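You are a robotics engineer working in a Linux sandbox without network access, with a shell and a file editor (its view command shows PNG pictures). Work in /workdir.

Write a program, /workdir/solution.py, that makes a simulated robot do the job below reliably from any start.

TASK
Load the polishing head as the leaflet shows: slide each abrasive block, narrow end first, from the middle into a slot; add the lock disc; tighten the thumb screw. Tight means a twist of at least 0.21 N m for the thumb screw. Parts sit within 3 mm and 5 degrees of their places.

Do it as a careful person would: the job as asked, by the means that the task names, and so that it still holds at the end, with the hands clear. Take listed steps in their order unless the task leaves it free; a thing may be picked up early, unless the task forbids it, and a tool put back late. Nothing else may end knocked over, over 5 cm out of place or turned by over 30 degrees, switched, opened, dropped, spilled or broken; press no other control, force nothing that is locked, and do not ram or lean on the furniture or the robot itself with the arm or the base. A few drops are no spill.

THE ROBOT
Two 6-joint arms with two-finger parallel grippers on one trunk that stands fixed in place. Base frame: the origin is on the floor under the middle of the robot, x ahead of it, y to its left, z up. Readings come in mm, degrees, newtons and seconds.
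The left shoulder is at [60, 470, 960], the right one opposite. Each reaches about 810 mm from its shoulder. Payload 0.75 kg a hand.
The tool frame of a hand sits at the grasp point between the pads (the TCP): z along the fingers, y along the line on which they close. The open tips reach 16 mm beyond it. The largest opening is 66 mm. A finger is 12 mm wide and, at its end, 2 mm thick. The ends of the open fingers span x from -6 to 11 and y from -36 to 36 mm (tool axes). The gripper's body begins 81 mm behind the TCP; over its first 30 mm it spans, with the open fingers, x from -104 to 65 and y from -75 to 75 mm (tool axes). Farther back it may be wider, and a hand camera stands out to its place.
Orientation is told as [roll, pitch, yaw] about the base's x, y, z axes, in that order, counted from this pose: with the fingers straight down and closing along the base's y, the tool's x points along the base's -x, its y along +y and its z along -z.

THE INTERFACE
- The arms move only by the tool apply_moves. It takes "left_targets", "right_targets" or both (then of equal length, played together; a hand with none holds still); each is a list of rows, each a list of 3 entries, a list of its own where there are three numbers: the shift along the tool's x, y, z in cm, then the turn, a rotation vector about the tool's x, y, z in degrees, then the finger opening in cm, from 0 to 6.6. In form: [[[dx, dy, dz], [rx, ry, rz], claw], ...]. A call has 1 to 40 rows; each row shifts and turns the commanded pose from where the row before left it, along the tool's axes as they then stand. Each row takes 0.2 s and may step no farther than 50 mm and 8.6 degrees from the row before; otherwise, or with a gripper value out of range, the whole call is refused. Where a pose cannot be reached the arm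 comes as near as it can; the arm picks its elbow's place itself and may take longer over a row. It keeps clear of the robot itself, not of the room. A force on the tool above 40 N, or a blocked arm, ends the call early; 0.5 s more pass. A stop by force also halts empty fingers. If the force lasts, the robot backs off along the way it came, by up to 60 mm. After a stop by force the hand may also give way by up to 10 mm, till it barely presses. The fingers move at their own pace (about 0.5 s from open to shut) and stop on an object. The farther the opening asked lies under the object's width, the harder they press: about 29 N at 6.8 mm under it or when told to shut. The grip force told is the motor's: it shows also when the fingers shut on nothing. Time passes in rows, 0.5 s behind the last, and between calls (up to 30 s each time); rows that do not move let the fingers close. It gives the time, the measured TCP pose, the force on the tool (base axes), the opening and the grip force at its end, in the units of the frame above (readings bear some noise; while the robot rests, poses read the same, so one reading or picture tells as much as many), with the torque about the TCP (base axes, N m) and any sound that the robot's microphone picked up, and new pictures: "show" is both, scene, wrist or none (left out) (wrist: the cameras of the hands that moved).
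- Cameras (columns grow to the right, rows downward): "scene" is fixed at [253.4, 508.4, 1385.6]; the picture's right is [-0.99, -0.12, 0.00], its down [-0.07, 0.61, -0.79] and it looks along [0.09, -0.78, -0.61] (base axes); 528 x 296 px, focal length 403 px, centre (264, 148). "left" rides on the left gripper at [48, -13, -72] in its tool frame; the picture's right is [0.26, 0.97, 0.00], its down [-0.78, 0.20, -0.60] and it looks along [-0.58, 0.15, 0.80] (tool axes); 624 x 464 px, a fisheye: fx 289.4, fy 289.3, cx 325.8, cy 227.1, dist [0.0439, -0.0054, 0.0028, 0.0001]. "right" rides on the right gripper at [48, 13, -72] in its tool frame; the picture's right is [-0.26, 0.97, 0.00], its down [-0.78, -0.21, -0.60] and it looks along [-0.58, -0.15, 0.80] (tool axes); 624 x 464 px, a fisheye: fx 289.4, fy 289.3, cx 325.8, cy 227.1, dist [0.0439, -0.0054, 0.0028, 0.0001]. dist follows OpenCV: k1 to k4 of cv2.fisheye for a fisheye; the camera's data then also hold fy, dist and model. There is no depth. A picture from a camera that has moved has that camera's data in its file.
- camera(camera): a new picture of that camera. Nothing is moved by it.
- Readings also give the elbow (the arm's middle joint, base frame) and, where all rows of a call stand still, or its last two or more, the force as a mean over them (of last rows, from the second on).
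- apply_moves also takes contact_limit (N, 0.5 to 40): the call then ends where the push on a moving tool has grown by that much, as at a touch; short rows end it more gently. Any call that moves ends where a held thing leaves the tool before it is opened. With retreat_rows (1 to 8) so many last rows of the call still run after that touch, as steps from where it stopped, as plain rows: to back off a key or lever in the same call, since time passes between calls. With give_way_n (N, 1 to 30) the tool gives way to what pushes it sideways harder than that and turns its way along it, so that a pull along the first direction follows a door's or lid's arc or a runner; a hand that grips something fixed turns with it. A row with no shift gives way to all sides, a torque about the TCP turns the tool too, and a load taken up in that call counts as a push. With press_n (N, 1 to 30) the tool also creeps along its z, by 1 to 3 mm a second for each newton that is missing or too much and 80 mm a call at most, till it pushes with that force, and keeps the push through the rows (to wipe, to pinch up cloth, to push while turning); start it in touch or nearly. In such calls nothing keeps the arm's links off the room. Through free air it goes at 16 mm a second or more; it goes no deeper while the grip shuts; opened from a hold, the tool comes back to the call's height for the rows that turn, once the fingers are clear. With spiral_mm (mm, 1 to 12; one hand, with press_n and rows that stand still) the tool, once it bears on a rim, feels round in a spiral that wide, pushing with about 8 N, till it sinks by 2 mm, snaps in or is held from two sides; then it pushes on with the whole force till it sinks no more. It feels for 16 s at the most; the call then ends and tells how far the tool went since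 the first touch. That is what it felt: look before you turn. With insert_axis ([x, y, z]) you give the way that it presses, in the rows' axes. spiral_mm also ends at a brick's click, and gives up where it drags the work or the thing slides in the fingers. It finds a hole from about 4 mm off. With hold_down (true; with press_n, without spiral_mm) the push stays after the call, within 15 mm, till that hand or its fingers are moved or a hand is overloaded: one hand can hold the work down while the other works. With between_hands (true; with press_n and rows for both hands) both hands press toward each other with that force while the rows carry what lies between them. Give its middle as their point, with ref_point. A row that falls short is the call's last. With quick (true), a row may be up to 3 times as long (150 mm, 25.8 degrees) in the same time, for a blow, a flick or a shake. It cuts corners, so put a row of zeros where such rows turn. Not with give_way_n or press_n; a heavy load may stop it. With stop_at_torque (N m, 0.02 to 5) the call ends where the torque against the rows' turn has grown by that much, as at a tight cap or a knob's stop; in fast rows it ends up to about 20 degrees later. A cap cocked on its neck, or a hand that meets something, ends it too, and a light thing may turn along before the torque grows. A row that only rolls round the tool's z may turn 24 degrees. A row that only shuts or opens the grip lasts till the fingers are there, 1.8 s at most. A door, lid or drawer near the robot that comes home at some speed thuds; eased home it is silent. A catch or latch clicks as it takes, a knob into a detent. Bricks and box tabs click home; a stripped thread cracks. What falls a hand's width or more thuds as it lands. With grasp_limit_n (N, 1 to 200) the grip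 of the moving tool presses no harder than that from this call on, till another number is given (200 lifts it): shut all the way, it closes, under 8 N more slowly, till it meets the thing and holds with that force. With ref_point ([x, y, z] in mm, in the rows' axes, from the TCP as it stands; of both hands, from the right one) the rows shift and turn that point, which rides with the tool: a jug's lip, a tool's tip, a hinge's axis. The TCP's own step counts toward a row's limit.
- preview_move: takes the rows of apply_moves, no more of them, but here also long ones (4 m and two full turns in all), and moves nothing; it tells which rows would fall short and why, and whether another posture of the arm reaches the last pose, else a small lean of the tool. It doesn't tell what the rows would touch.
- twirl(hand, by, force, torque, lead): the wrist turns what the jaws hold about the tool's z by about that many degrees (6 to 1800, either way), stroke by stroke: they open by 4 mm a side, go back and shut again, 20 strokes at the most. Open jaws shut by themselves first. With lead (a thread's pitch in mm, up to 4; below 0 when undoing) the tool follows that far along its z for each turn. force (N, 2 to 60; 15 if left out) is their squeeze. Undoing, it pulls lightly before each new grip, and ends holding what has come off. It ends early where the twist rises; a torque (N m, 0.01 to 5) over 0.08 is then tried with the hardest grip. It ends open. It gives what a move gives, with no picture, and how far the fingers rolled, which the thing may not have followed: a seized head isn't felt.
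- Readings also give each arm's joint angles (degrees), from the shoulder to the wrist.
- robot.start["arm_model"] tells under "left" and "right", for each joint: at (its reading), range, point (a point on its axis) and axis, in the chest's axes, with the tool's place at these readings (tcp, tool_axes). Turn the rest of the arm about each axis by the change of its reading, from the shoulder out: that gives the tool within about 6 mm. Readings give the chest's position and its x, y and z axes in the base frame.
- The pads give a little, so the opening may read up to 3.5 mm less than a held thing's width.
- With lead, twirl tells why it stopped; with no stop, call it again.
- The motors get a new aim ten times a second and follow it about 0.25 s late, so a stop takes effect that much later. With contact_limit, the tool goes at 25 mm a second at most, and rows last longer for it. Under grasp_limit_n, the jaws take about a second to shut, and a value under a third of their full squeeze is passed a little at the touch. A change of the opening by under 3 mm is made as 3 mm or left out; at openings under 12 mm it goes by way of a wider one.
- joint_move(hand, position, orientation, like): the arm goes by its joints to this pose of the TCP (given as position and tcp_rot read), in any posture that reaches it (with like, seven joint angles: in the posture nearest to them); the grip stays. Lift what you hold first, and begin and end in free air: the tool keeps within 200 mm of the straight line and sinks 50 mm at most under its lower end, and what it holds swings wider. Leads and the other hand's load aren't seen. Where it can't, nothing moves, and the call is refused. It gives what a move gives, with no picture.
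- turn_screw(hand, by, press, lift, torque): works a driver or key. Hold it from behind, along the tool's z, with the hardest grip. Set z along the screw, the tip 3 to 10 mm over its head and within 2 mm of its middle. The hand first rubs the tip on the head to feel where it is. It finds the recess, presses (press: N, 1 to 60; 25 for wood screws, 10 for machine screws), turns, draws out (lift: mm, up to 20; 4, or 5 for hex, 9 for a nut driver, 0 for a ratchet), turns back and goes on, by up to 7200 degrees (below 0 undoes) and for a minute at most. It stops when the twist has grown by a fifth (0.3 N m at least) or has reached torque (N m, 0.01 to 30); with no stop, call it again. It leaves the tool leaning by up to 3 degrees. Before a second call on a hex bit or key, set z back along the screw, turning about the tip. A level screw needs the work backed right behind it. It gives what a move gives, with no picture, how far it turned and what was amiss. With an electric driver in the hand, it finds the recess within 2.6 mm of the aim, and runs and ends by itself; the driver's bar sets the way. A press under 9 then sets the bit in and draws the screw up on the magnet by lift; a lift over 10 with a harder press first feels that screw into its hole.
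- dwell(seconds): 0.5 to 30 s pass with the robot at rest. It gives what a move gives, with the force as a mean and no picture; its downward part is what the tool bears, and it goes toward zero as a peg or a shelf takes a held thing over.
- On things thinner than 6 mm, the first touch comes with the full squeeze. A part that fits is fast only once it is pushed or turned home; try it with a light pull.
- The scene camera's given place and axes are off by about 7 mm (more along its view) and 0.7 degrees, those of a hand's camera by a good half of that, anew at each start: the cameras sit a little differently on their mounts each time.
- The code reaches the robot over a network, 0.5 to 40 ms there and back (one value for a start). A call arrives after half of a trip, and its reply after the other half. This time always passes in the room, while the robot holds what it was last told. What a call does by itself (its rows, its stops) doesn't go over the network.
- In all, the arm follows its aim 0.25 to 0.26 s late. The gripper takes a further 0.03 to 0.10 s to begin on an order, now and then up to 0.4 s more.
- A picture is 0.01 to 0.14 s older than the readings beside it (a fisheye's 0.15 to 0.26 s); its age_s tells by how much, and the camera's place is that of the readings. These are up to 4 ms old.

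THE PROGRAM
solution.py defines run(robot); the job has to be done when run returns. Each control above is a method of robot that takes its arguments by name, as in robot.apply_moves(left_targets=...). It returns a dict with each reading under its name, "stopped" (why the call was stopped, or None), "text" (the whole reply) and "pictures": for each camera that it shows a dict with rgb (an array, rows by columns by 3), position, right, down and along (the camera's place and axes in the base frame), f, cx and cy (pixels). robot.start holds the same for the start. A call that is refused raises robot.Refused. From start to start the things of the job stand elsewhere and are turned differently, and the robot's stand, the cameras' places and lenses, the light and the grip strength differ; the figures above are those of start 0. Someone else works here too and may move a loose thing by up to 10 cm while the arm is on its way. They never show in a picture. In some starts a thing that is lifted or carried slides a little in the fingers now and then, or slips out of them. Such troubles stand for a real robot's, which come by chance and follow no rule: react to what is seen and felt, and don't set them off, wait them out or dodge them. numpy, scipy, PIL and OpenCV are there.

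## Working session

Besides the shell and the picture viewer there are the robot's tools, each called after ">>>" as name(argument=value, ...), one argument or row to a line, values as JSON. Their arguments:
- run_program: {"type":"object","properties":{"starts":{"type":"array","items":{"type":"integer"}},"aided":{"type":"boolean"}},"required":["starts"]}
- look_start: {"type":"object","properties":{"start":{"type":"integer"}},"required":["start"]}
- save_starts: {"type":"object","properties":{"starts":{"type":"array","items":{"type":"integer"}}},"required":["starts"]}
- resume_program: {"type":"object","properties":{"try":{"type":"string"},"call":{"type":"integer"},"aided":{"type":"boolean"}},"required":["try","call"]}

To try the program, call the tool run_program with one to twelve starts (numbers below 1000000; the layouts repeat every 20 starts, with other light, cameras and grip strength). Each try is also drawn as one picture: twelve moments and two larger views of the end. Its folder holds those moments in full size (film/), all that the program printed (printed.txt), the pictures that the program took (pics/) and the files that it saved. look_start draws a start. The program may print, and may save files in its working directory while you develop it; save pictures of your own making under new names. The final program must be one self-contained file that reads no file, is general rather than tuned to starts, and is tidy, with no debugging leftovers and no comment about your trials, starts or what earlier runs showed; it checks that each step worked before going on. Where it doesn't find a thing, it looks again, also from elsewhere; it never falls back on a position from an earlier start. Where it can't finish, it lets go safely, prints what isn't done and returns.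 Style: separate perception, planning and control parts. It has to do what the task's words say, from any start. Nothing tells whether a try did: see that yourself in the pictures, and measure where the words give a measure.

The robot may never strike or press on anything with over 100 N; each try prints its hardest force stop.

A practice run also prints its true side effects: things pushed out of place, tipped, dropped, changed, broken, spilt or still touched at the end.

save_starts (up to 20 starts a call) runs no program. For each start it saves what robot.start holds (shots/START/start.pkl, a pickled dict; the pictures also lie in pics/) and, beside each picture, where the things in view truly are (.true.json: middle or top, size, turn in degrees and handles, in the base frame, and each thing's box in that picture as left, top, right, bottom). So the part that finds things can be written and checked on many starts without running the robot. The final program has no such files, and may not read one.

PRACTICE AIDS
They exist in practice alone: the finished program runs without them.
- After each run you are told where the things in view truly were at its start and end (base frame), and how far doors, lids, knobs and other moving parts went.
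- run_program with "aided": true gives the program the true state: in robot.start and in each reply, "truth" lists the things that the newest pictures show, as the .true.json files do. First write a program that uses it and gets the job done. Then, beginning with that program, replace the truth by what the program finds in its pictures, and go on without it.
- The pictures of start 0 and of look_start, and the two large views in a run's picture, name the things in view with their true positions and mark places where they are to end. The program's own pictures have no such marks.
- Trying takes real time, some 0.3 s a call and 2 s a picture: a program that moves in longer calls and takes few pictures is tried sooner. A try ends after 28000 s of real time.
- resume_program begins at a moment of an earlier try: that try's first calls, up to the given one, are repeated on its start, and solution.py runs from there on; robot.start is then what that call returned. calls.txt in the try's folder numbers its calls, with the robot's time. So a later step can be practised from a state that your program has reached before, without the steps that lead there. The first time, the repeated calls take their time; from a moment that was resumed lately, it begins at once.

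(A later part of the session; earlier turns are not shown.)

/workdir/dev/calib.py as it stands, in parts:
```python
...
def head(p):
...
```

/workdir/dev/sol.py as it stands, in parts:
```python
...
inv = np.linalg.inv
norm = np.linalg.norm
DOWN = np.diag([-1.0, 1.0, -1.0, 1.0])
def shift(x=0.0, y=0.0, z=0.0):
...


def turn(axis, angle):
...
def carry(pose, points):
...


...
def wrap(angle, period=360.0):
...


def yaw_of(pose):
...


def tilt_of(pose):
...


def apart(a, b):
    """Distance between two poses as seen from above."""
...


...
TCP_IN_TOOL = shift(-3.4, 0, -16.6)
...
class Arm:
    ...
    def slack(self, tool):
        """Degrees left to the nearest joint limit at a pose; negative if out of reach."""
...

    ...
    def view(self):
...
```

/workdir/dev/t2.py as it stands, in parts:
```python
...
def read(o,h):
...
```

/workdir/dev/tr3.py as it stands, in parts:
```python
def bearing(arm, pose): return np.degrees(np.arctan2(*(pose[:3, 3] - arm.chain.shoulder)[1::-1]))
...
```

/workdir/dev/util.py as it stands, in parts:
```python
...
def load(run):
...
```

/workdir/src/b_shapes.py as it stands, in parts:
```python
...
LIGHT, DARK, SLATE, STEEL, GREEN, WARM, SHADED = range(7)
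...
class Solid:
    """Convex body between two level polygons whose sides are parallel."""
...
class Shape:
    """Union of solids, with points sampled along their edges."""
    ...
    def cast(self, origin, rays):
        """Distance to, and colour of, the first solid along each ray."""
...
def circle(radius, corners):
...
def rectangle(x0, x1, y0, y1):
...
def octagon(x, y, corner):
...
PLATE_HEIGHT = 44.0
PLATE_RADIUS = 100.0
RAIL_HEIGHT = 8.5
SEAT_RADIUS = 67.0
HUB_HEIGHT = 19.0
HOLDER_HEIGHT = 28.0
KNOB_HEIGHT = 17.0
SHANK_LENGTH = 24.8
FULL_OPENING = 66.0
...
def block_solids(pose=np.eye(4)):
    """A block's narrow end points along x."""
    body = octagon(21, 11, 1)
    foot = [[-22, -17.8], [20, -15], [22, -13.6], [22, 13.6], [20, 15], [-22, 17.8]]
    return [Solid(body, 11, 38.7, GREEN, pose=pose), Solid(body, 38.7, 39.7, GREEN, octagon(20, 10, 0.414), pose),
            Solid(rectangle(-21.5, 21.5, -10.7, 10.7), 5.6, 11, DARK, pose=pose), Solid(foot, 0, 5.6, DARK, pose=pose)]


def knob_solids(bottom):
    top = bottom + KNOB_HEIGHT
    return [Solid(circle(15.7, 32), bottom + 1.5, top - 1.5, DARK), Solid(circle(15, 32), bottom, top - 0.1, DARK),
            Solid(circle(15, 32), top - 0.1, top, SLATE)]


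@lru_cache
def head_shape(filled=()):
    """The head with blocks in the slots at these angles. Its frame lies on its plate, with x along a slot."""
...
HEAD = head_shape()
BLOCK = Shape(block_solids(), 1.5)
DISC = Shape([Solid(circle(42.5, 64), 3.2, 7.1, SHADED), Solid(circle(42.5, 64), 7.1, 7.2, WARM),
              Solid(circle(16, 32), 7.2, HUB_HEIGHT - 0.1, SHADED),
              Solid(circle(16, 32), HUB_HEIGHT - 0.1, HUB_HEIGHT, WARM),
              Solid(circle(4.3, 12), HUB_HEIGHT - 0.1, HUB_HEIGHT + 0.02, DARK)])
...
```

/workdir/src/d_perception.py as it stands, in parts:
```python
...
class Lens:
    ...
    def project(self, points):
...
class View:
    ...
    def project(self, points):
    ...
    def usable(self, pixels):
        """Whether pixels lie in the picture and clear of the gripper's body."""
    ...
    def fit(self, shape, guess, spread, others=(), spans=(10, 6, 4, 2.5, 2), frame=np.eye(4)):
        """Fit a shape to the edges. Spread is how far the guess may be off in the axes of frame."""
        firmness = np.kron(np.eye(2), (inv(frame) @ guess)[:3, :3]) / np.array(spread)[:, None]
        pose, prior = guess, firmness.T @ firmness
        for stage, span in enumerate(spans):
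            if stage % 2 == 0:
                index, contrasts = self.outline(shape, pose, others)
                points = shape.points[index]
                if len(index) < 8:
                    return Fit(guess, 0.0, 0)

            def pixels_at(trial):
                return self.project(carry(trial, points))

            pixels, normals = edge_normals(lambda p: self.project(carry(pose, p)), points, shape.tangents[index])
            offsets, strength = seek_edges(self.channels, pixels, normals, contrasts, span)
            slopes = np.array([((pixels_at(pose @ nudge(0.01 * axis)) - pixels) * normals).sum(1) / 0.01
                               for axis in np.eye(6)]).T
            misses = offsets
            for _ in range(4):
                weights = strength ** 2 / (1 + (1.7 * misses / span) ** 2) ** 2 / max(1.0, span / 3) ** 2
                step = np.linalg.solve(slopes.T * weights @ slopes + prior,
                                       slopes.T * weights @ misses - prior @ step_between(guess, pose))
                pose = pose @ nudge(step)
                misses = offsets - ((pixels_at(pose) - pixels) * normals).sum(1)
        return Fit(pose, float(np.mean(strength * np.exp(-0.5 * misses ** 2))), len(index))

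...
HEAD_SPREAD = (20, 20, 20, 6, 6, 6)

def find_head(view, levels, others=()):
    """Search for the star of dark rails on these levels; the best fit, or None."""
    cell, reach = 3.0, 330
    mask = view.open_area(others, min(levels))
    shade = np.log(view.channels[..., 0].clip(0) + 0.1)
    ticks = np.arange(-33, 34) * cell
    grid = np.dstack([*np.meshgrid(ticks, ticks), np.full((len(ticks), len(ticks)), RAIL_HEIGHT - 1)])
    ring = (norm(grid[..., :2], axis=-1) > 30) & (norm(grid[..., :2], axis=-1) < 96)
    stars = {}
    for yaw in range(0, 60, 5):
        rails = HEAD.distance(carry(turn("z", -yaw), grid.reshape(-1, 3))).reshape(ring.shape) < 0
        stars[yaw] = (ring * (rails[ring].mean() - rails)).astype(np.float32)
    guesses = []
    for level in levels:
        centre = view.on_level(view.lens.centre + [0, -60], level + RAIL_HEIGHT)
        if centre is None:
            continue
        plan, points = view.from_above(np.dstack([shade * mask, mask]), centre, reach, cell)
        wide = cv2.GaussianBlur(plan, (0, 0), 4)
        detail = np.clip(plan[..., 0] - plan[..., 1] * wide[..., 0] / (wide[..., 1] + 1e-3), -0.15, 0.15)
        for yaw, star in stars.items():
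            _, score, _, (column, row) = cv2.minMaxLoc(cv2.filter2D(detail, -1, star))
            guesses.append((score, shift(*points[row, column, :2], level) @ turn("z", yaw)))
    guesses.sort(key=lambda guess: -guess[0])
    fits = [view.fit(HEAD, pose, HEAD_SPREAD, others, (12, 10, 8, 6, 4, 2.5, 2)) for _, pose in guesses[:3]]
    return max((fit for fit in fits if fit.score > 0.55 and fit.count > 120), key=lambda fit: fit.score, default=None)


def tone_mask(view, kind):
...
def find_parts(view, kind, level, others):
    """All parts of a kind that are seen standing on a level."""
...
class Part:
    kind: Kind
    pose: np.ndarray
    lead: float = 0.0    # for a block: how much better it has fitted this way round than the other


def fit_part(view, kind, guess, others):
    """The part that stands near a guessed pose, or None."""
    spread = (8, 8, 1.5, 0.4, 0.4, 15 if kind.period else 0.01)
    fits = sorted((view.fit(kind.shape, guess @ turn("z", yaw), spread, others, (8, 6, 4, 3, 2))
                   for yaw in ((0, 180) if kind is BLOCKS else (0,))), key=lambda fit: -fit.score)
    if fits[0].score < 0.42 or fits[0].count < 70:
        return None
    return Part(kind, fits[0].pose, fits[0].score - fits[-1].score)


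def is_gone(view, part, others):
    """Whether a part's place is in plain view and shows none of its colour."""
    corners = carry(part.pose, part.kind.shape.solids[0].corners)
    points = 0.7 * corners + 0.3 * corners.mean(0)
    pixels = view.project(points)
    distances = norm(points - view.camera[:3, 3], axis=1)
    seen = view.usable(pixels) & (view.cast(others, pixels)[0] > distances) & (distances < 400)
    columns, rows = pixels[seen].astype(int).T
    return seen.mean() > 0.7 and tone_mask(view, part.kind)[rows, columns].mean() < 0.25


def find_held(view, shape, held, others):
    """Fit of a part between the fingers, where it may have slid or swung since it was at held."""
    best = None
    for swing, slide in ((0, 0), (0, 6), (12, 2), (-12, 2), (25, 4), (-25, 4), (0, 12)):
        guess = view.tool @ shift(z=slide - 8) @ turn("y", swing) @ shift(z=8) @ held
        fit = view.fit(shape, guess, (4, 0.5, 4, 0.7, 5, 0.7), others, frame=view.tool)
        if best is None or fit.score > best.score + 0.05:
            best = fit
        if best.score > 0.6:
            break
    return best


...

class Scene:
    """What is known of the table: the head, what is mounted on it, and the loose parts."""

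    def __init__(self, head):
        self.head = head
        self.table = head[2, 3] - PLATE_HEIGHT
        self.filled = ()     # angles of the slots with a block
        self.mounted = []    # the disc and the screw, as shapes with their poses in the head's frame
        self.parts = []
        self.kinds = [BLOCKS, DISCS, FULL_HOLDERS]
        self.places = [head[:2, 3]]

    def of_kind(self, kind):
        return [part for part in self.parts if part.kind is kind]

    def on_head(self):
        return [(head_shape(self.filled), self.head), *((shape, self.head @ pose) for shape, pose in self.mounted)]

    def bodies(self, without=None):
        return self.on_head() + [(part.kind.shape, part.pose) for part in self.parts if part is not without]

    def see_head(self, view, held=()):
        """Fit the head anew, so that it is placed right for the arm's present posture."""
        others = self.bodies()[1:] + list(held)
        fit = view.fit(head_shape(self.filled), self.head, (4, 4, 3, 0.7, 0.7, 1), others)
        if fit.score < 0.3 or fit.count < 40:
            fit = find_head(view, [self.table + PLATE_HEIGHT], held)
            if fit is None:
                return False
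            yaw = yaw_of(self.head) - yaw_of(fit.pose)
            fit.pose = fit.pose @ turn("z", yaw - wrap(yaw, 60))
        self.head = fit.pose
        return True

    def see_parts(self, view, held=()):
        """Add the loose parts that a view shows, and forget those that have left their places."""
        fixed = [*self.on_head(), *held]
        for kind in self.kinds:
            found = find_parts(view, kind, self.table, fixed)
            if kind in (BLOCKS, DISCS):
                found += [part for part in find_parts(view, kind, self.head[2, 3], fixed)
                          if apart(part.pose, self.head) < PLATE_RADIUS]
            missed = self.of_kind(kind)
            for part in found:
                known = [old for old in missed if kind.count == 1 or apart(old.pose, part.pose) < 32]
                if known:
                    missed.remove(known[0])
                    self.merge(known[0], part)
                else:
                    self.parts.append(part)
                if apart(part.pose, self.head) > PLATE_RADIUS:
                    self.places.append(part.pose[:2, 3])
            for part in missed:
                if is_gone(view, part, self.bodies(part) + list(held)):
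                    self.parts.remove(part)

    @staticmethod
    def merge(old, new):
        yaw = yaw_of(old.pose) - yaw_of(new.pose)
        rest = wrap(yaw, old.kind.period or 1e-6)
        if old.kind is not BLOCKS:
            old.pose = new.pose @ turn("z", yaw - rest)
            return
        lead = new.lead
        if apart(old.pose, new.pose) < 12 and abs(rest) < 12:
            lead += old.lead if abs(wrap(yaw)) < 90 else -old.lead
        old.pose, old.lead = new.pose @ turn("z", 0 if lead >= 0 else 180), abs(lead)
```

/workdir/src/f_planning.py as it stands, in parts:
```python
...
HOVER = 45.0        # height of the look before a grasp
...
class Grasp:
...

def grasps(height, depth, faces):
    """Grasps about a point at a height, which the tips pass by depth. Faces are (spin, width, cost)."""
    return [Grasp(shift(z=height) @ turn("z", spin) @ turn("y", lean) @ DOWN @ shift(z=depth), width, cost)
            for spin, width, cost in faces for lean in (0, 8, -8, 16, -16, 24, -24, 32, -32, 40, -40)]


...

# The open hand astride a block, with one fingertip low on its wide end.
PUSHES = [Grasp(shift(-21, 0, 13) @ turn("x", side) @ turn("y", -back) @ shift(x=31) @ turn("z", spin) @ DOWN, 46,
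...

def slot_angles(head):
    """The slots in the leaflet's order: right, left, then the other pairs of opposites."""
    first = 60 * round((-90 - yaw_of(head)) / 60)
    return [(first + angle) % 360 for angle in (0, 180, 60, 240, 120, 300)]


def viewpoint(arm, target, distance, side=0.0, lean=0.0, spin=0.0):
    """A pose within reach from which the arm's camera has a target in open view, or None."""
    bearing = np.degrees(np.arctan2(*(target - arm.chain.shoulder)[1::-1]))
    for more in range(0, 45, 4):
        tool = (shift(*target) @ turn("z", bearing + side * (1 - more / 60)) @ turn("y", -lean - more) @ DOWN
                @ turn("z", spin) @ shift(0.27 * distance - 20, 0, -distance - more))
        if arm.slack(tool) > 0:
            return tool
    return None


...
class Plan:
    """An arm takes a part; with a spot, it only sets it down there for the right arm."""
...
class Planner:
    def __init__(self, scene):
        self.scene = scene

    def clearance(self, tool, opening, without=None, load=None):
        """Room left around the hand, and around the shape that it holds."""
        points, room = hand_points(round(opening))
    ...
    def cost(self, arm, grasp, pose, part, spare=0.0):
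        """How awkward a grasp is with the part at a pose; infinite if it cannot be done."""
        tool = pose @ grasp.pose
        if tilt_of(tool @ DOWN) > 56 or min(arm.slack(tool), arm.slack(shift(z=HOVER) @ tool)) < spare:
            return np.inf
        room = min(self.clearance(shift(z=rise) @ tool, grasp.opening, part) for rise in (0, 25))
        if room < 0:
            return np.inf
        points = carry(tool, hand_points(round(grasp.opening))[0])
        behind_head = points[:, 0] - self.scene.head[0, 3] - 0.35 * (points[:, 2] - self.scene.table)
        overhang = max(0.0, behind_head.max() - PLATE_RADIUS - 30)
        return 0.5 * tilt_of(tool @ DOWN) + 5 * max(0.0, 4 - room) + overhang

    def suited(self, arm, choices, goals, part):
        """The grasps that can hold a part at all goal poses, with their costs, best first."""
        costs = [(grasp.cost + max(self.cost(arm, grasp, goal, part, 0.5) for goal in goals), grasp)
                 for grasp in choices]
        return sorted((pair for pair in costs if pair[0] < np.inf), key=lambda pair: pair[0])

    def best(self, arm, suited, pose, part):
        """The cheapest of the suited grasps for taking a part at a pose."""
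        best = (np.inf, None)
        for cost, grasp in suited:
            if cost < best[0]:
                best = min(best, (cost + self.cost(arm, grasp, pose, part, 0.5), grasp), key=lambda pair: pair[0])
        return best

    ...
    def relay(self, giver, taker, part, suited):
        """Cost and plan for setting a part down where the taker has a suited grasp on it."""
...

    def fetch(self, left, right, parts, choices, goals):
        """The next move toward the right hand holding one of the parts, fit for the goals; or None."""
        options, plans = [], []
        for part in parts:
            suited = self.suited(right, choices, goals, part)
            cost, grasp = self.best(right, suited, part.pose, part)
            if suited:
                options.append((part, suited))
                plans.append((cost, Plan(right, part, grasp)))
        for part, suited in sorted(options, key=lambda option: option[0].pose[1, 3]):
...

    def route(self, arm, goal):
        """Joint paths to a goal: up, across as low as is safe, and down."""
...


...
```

View /workdir/pics/m.png

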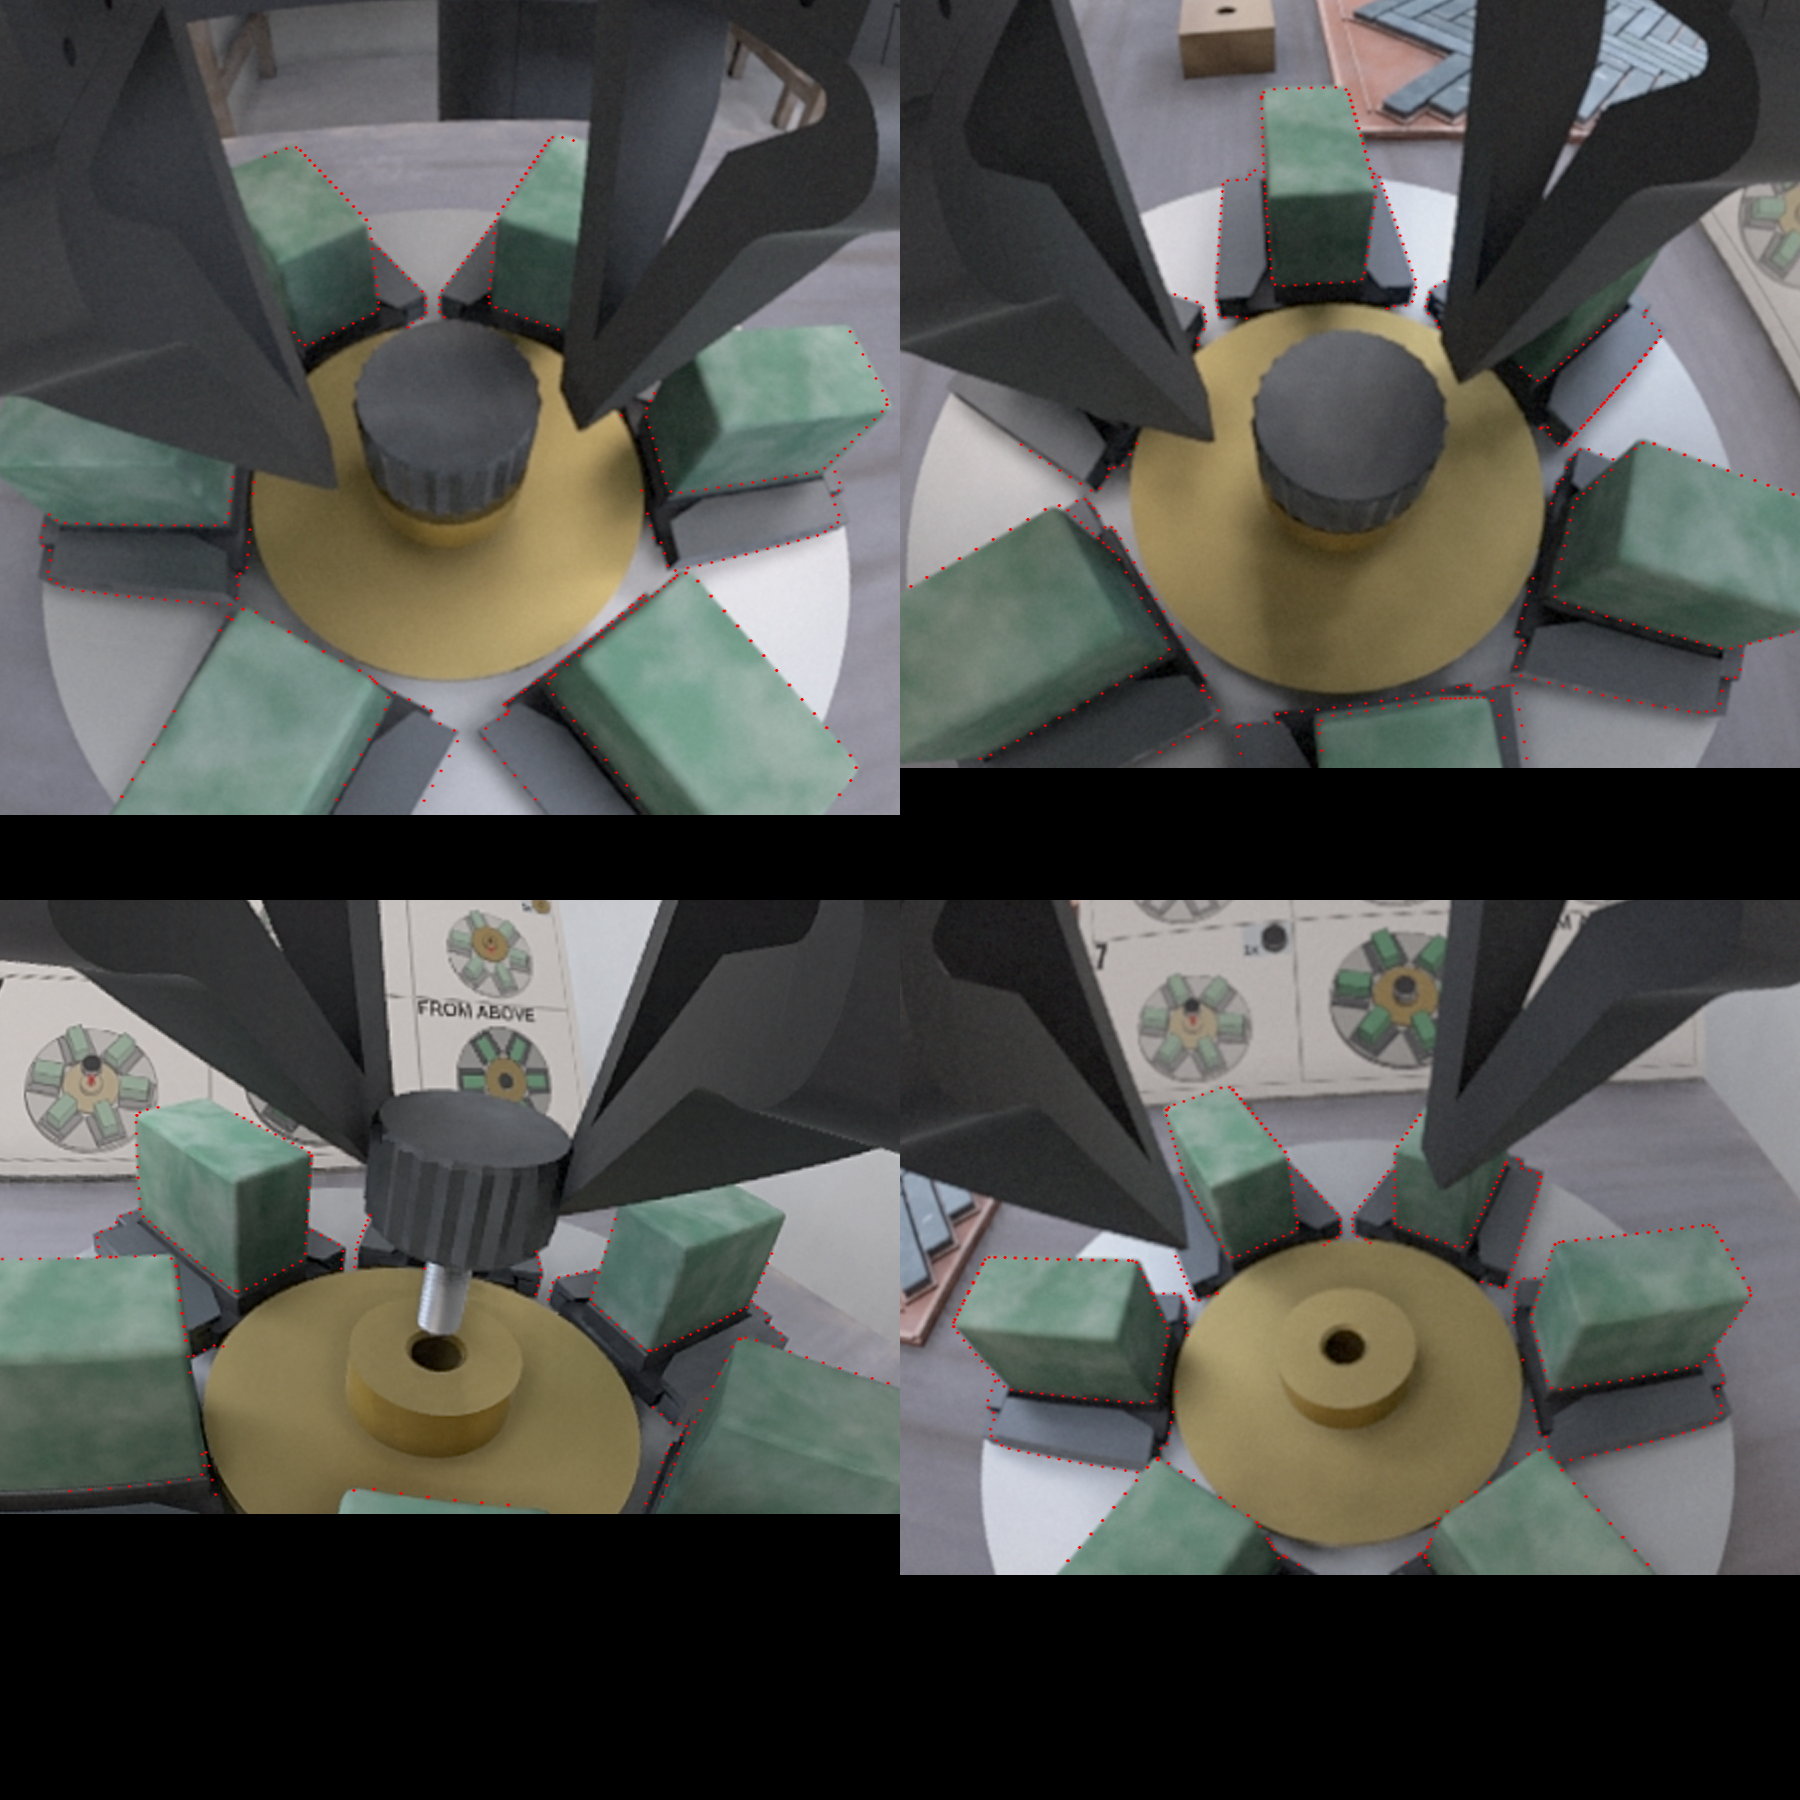

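```bash
cd /workdir && python - <<'E'
p='src/b_shapes.py';s=open(p).read()
s=s.replace("SEAT_RADIUS = 67.0","SEAT_RADIUS = 66.8").replace("SHANK_LENGTH = 24.8","SHANK_LENGTH = 24.4")
s=s.replace('''Solid(body, 11, 38.7, GREEN, pose=pose), Solid(body, 38.7, 39.7, GREEN, octagon(20, 10, 0.414), pose),
            Solid(rectangle(-21.5, 21.5, -10.7, 10.7), 5.6, 11, DARK, pose=pose)''','''Solid(body, 11.4, 39, GREEN, pose=pose), Solid(body, 39, 40, GREEN, octagon(20, 10, 0.414), pose),
            Solid(rectangle(-21.5, 21.5, -10.7, 10.7), 5.6, 11.4, DARK, pose=pose)''')
a=s.index("def knob_solids");b=s.index("@lru_cache\ndef head_shape")
s=s[:a]+s[b:]
a=s.index("WOOD = ")
s=s[:a]+'''HOLDER = Shape([Solid(rectangle(-25, 25, -25, 25), 0, HOLDER_HEIGHT - 0.1, SHADED),
                Solid(rectangle(-25, 25, -25, 25), HOLDER_HEIGHT - 0.1, HOLDER_HEIGHT, WARM)])
SCREW = Shape([Solid(circle(15.7, 32), 1.5, KNOB_HEIGHT - 1.5, DARK), Solid(circle(15, 32), 0, KNOB_HEIGHT - 0.1, DARK),
               Solid(circle(15, 32), KNOB_HEIGHT - 0.1, KNOB_HEIGHT, SLATE),
               Solid(circle(4, 20), 0.8 - SHANK_LENGTH, 0, STEEL),
               Solid(circle(3.2, 20), -SHANK_LENGTH, 0.8 - SHANK_LENGTH, STEEL, circle(4, 20))], 1.2)


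@dataclass(frozen=True, eq=False)
class Kind:
    """A kind of loose part. The first solid of its shape is the coloured one."""
    name: str
    shape: Shape
    tone: tuple      # greenness and warmth, and how far they may be off
    period: float    # turn after which its coloured solid looks the same; 0 if it is round
    radius: float
    count: int = 1


BLOCKS = Kind("abrasive block", BLOCK, (0.5, -0.05, 0.3), 180, 28, 6)
DISCS = Kind("lock disc", DISC, (0.34, 0.6, 0.25), 0, 43)
HOLDERS = Kind("screw holder", HOLDER, (0.0, 0.5, 0.22), 90, 35)
SCREWS = Kind("thumb screw", SCREW, (0.0, 0.0, 0.15), 0, 30)
KINDS = (BLOCKS, DISCS, HOLDERS, SCREWS)


'''
open(p,'w').write(s)

p='src/d_perception.py';s=open(p).read()
s=s.replace("np.mean(strength * np.exp(-0.5 * misses ** 2))","np.mean(strength * np.exp(-2 * (misses / span) ** 2))")
a=s.index("def is_gone");b=s.index("def find_held")
s=s[:a]+'''def is_gone(view, part, others):
    """Whether a part that was not found has its place in plain view, with none of its colour there."""
    corners = carry(part.pose, part.kind.shape.solids[0].corners)
    points = 0.7 * corners + 0.3 * corners.mean(0)
    pixels = view.project(points)
    distances = norm(points - view.camera[:3, 3], axis=1)
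    seen = view.usable(pixels) & (view.cast(others, pixels)[0] > distances)
    if part.kind is SCREWS:
        return seen.mean() > 0.7 and distances.max() < 200
    columns, rows = pixels[seen].astype(int).T
    return seen.mean() > 0.7 and distances.max() < 400 and tone_mask(view, part.kind)[rows, columns].mean() < 0.25


'''+s[b:]
s=s[:s.index("class Scene:")]+'''class Scene:
    """What is known of the table: the head, what is mounted on it, and the loose parts."""

    def __init__(self, head):
        self.head = head
        self.table = head[2, 3] - PLATE_HEIGHT
        self.filled = ()     # angles of the slots with a block
        self.mounted = {}    # poses of the disc and the screw in the head's frame, by kind
        self.parts = []
        self.places = [head[:2, 3]]

    def of_kind(self, kind):
        return [part for part in self.parts if part.kind is kind]

    def loose(self, kind):
        """How many parts of a kind are not on the head yet."""
        return kind.count - (len(self.filled) if kind is BLOCKS else kind in self.mounted)

    def is_on_plate(self, part):
        return apart(part.pose, self.head) < PLATE_RADIUS

    def on_head(self, without=None):
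        return [(head_shape(self.filled), self.head),
                *((kind.shape, self.head @ pose) for kind, pose in self.mounted.items() if kind is not without)]

    def bodies(self, without=None):
        return self.on_head() + [(part.kind.shape, part.pose) for part in self.parts if part is not without]

    def see_head(self, view, held=()):
        """Fit the head anew, so that it is placed right for the arm's present posture."""
        shape, others = head_shape(self.filled), self.bodies()[1:] + list(held)
        fit = view.fit(shape, self.head, (4, 4, 3, 0.7, 0.7, 1), others, (10, 6, 4, 3, 3))
        if fit.score < 0.4 or fit.count < 40:
            fit = find_head(view, [self.table + PLATE_HEIGHT], held, shape, yaw_of(self.head))
            if fit is None:
                return False
        self.head = fit.pose
        return True

    def see_mounted(self, view, kind, held=()):
        """Fit the mounted disc or screw anew."""
        fit = view.fit(kind.shape, self.head @ self.mounted[kind], (2, 2, 3, 0.5, 0.5, 0.01),
                       self.on_head(kind) + list(held), (8, 6, 4, 3, 3))
        if fit.score > 0.4:
            self.mounted[kind] = inv(self.head) @ fit.pose
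        return fit.score > 0.4

    def search(self, view, kind, held):
        """The loose parts of a kind that a view shows."""
        fixed = [*self.on_head(), *held]
        if kind is SCREWS:
            found = (fit_part(view, kind, holder.pose @ shift(z=HOLDER_HEIGHT), [(HOLDER, holder.pose), *fixed])
                     for holder in self.of_kind(HOLDERS))
            return [part for part in found if part]
        found = find_parts(view, kind, self.table, fixed)
        if kind is not HOLDERS:
            found += filter(self.is_on_plate, find_parts(view, kind, self.head[2, 3], fixed))
        return found

    def see_parts(self, view, held=()):
        """Add the loose parts that a view shows, and forget those that have left their places."""
        for kind in KINDS:
            missed = self.of_kind(kind)
            for part in self.search(view, kind, held) if self.loose(kind) else []:
                known = [old for old in missed if apart(old.pose, part.pose) < 32]
                if known:
                    missed.remove(known[0])
                    known[0].update(part)
                else:
                    self.parts.append(part)
                if not self.is_on_plate(part):
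                    self.places.append(part.pose[:2, 3])
            for part in missed:
                if is_gone(view, part, self.bodies(part) + list(held)):
                    self.parts.remove(part)


'''
s=s.replace('''    lead: float = 0.0    # for a block: how much better it has fitted this way round than the other
''','''    lead: float = 0.0    # for a block: how much better it has fitted this way round than the other

    def update(self, seen):
        """Take over a new sighting. Of the poses that look alike, keep the one nearest to the old."""
        yaw = yaw_of(inv(seen.pose) @ self.pose)
        rest = wrap(yaw, self.kind.period or 1e-6)
        if self.kind is BLOCKS:
            lead = seen.lead
            if apart(self.pose, seen.pose) < 12 and abs(rest) < 12:
                lead += self.lead if abs(yaw) < 90 else -self.lead
            self.pose, self.lead = seen.pose @ turn("z", 0 if lead >= 0 else 180), abs(lead)
        else:
            self.pose = seen.pose @ turn("z", yaw - rest)
''')
s=s.replace('''def find_head(view, levels, others=()):
    """Search for the star of dark rails on these levels; the best fit, or None."""''','''def find_head(view, levels, others=(), shape=HEAD, near=0.0):
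    """Search these levels for the star of dark rails, turned by about near; the best fit, or None."""''')
s=s.replace('''level) @ turn("z", yaw)))
    guesses.sort''','''level) @ turn("z", near + wrap(yaw - near, 60))))
    guesses.sort''')
s=s.replace("fits = [view.fit(HEAD, pose, HEAD_SPREAD","fits = [view.fit(shape, pose, HEAD_SPREAD")
s=s.replace("fit.score > 0.55 and fit.count > 120","fit.score > 0.5 and fit.count > 120")
open(p,'w').write(s)

p='src/f_planning.py';s=open(p).read()
a=s.index("def grasps(");b=s.index("# The open hand astride")
s=s[:a]+'''def grasps(height, depth, faces, leans):
    """Grasps about a point at a height, which the tips pass by depth. Faces are (spin, width, cost).

    With a negative lean, the camera is under the hand and sees the part from the side.
    """
    return [Grasp(shift(z=height) @ turn("z", spin) @ turn("y", lean) @ DOWN @ shift(z=depth), width, cost)
            for spin, width, cost in faces for lean in leans]


LEANS = range(-40, 41, 8)
GRASPS = {BLOCKS: grasps(25, 10, [(0, 22, 0), (180, 22, 0), (90, 42, 25), (270, 42, 25)], LEANS),
          DISCS: grasps(14, 4, [(spin, 32, 0) for spin in range(0, 360, 30)], range(-32, 9, 8)),
          HOLDERS: grasps(20, 7, [(spin, 50, 0) for spin in range(0, 360, 90)], LEANS),
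          SCREWS: grasps(9, 5, [(spin, 31, 0) for spin in range(0, 360, 20)], range(-48, -19, 4))}

'''+s[b:]
s=s.replace('''def slot_angles''','''def any_way_round(pose, step=20):
    return [pose @ turn("z", yaw) for yaw in range(0, 360, step)]


def bearing_of(arm, point):
    return np.degrees(np.arctan2(*(point - arm.chain.shoulder)[1::-1]))


def slot_angles''')
s=s.replace('''    bearing = np.degrees(np.arctan2(*(target - arm.chain.shoulder)[1::-1]))
''','''    bearing = bearing_of(arm, target)
''')
a=s.index("    def suited(");b=s.index("    def best(")
s=s[:a]+'''    def suited(self, arm, choices, goals, part, combine=min):
        """The grasps that can hold a part at any of the goals (with max: at all), and their costs, best first."""
        costs = [(grasp.cost + combine(self.cost(arm, grasp, goal, part, 0.5) for goal in goals), grasp)
                 for grasp in choices]
        return sorted((pair for pair in costs if pair[0] < np.inf), key=lambda pair: pair[0])

    def handiest(self, arm, goals):
        """The goal at which the arm can best hold its load as it lies in the fingers, or None."""
        grasp = Grasp(inv(arm.load.pose), arm.load.width, 0)
        cost, index = min(((self.cost(arm, grasp, goal, None, -1), index) for index, goal in enumerate(goals)),
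                          default=(np.inf, 0))
        return goals[index] if cost < np.inf else None

'''+s[b:]
s=s.replace('''        if tilt_of(tool @ DOWN) > 56 or min(arm.slack(tool), arm.slack(shift(z=HOVER) @ tool)) < spare:
            return np.inf
''','''        slack = min(arm.slack(tool), arm.slack(shift(z=HOVER) @ tool)) if tilt_of(tool @ DOWN) < 56 else -np.inf
        if slack < spare:
            return np.inf
''')
s=s.replace("+ 5 * max(0.0, 4 - room) + overhang","+ 5 * max(0.0, 4 - room) + 0.4 * max(0.0, 12 - slack) + overhang")
s=s.replace("if cost < best[0]:\n                best = min(best, (cost + self.cost(arm, grasp, pose, part, 0.5), grasp), key=lambda pair: pair[0])",
"if cost < best[0]:\n                cost += self.cost(arm, grasp, pose, part, 0.5) + 15 * self.failed.count(grasp)\n                best = min(best, (cost, grasp), key=lambda pair: pair[0])")
s=s.replace('''        self.scene = scene

''','''        self.scene = scene
        self.failed = []    # grasps that have not worked out since the last part was taken

''')
a=s.index("    def fetch(");b=s.index("    def route(")
s=s[:a]+'''    def fetch(self, arms, takers, parts, goals):
        """The next move toward one of the takers holding one of the parts, fit for one of the goals; or None."""
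        options, plans = [], []
        for taker, part in product(takers, parts):
            suited = self.suited(taker, GRASPS[part.kind], goals, part)
            cost, grasp = self.best(taker, suited, part.pose, part)
            if suited:
                options.append((taker, part, suited))
                plans.append((cost, Plan(taker, part, grasp)))
        for taker, part, suited in sorted(options, key=lambda option: option[1].pose[1, 3]):
            if min(cost for cost, _ in plans) > suited[0][0] + 30 and part.kind is not SCREWS:
                for giver in arms:
                    cost, plan = self.relay(giver, taker, part, suited)
                    plans.append((suited[0][0] + 20 + 0.2 * (cost - suited[0][0]), plan))
        cost, plan = min(plans, key=lambda pair: pair[0], default=(np.inf, None))
        return plan if cost < np.inf else None

    def bring_holder(self, giver, taker, holder, goals):
        """Plan for moving the holder to where the taker can draw the screw and hold it at one of the goals."""
        suited = [(cost, Grasp(shift(z=HOLDER_HEIGHT) @ grasp.pose, grasp.width, grasp.cost))
                  for cost, grasp in self.suited(taker, GRASPS[SCREWS], goals, None)]
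        return self.relay(giver, taker, holder, suited[:72], past=HOLDER)[1]

    def stroke(self, arm, knob):
        """The most upright grasp on the knob, and how far either way the arm can turn it about its bearing."""
        for lean, half in ((0, 150), (8, 55), (16, 55), (24, 55), (32, 45), (40, 35)):
            grasp = Grasp(shift(z=9) @ turn("y", -lean) @ DOWN @ shift(-TCP_IN_TOOL[0, 3], 0, 5), 30, 0)
            if all(self.cost(arm, grasp, knob @ turn("z", yaw), None, 2, past=SCREW) < np.inf
                   for yaw in np.linspace(-half, half, 7)):
                return grasp, half
        return None, 0

'''+s[b:]
open(p,'w').write(s)
E
grep -n "past" src/f_planning.py
```

```text
205:        return self.relay(giver, taker, holder, suited[:72], past=HOLDER)[1]
211:            if all(self.cost(arm, grasp, knob @ turn("z", yaw), None, 2, past=SCREW) < np.inf
```

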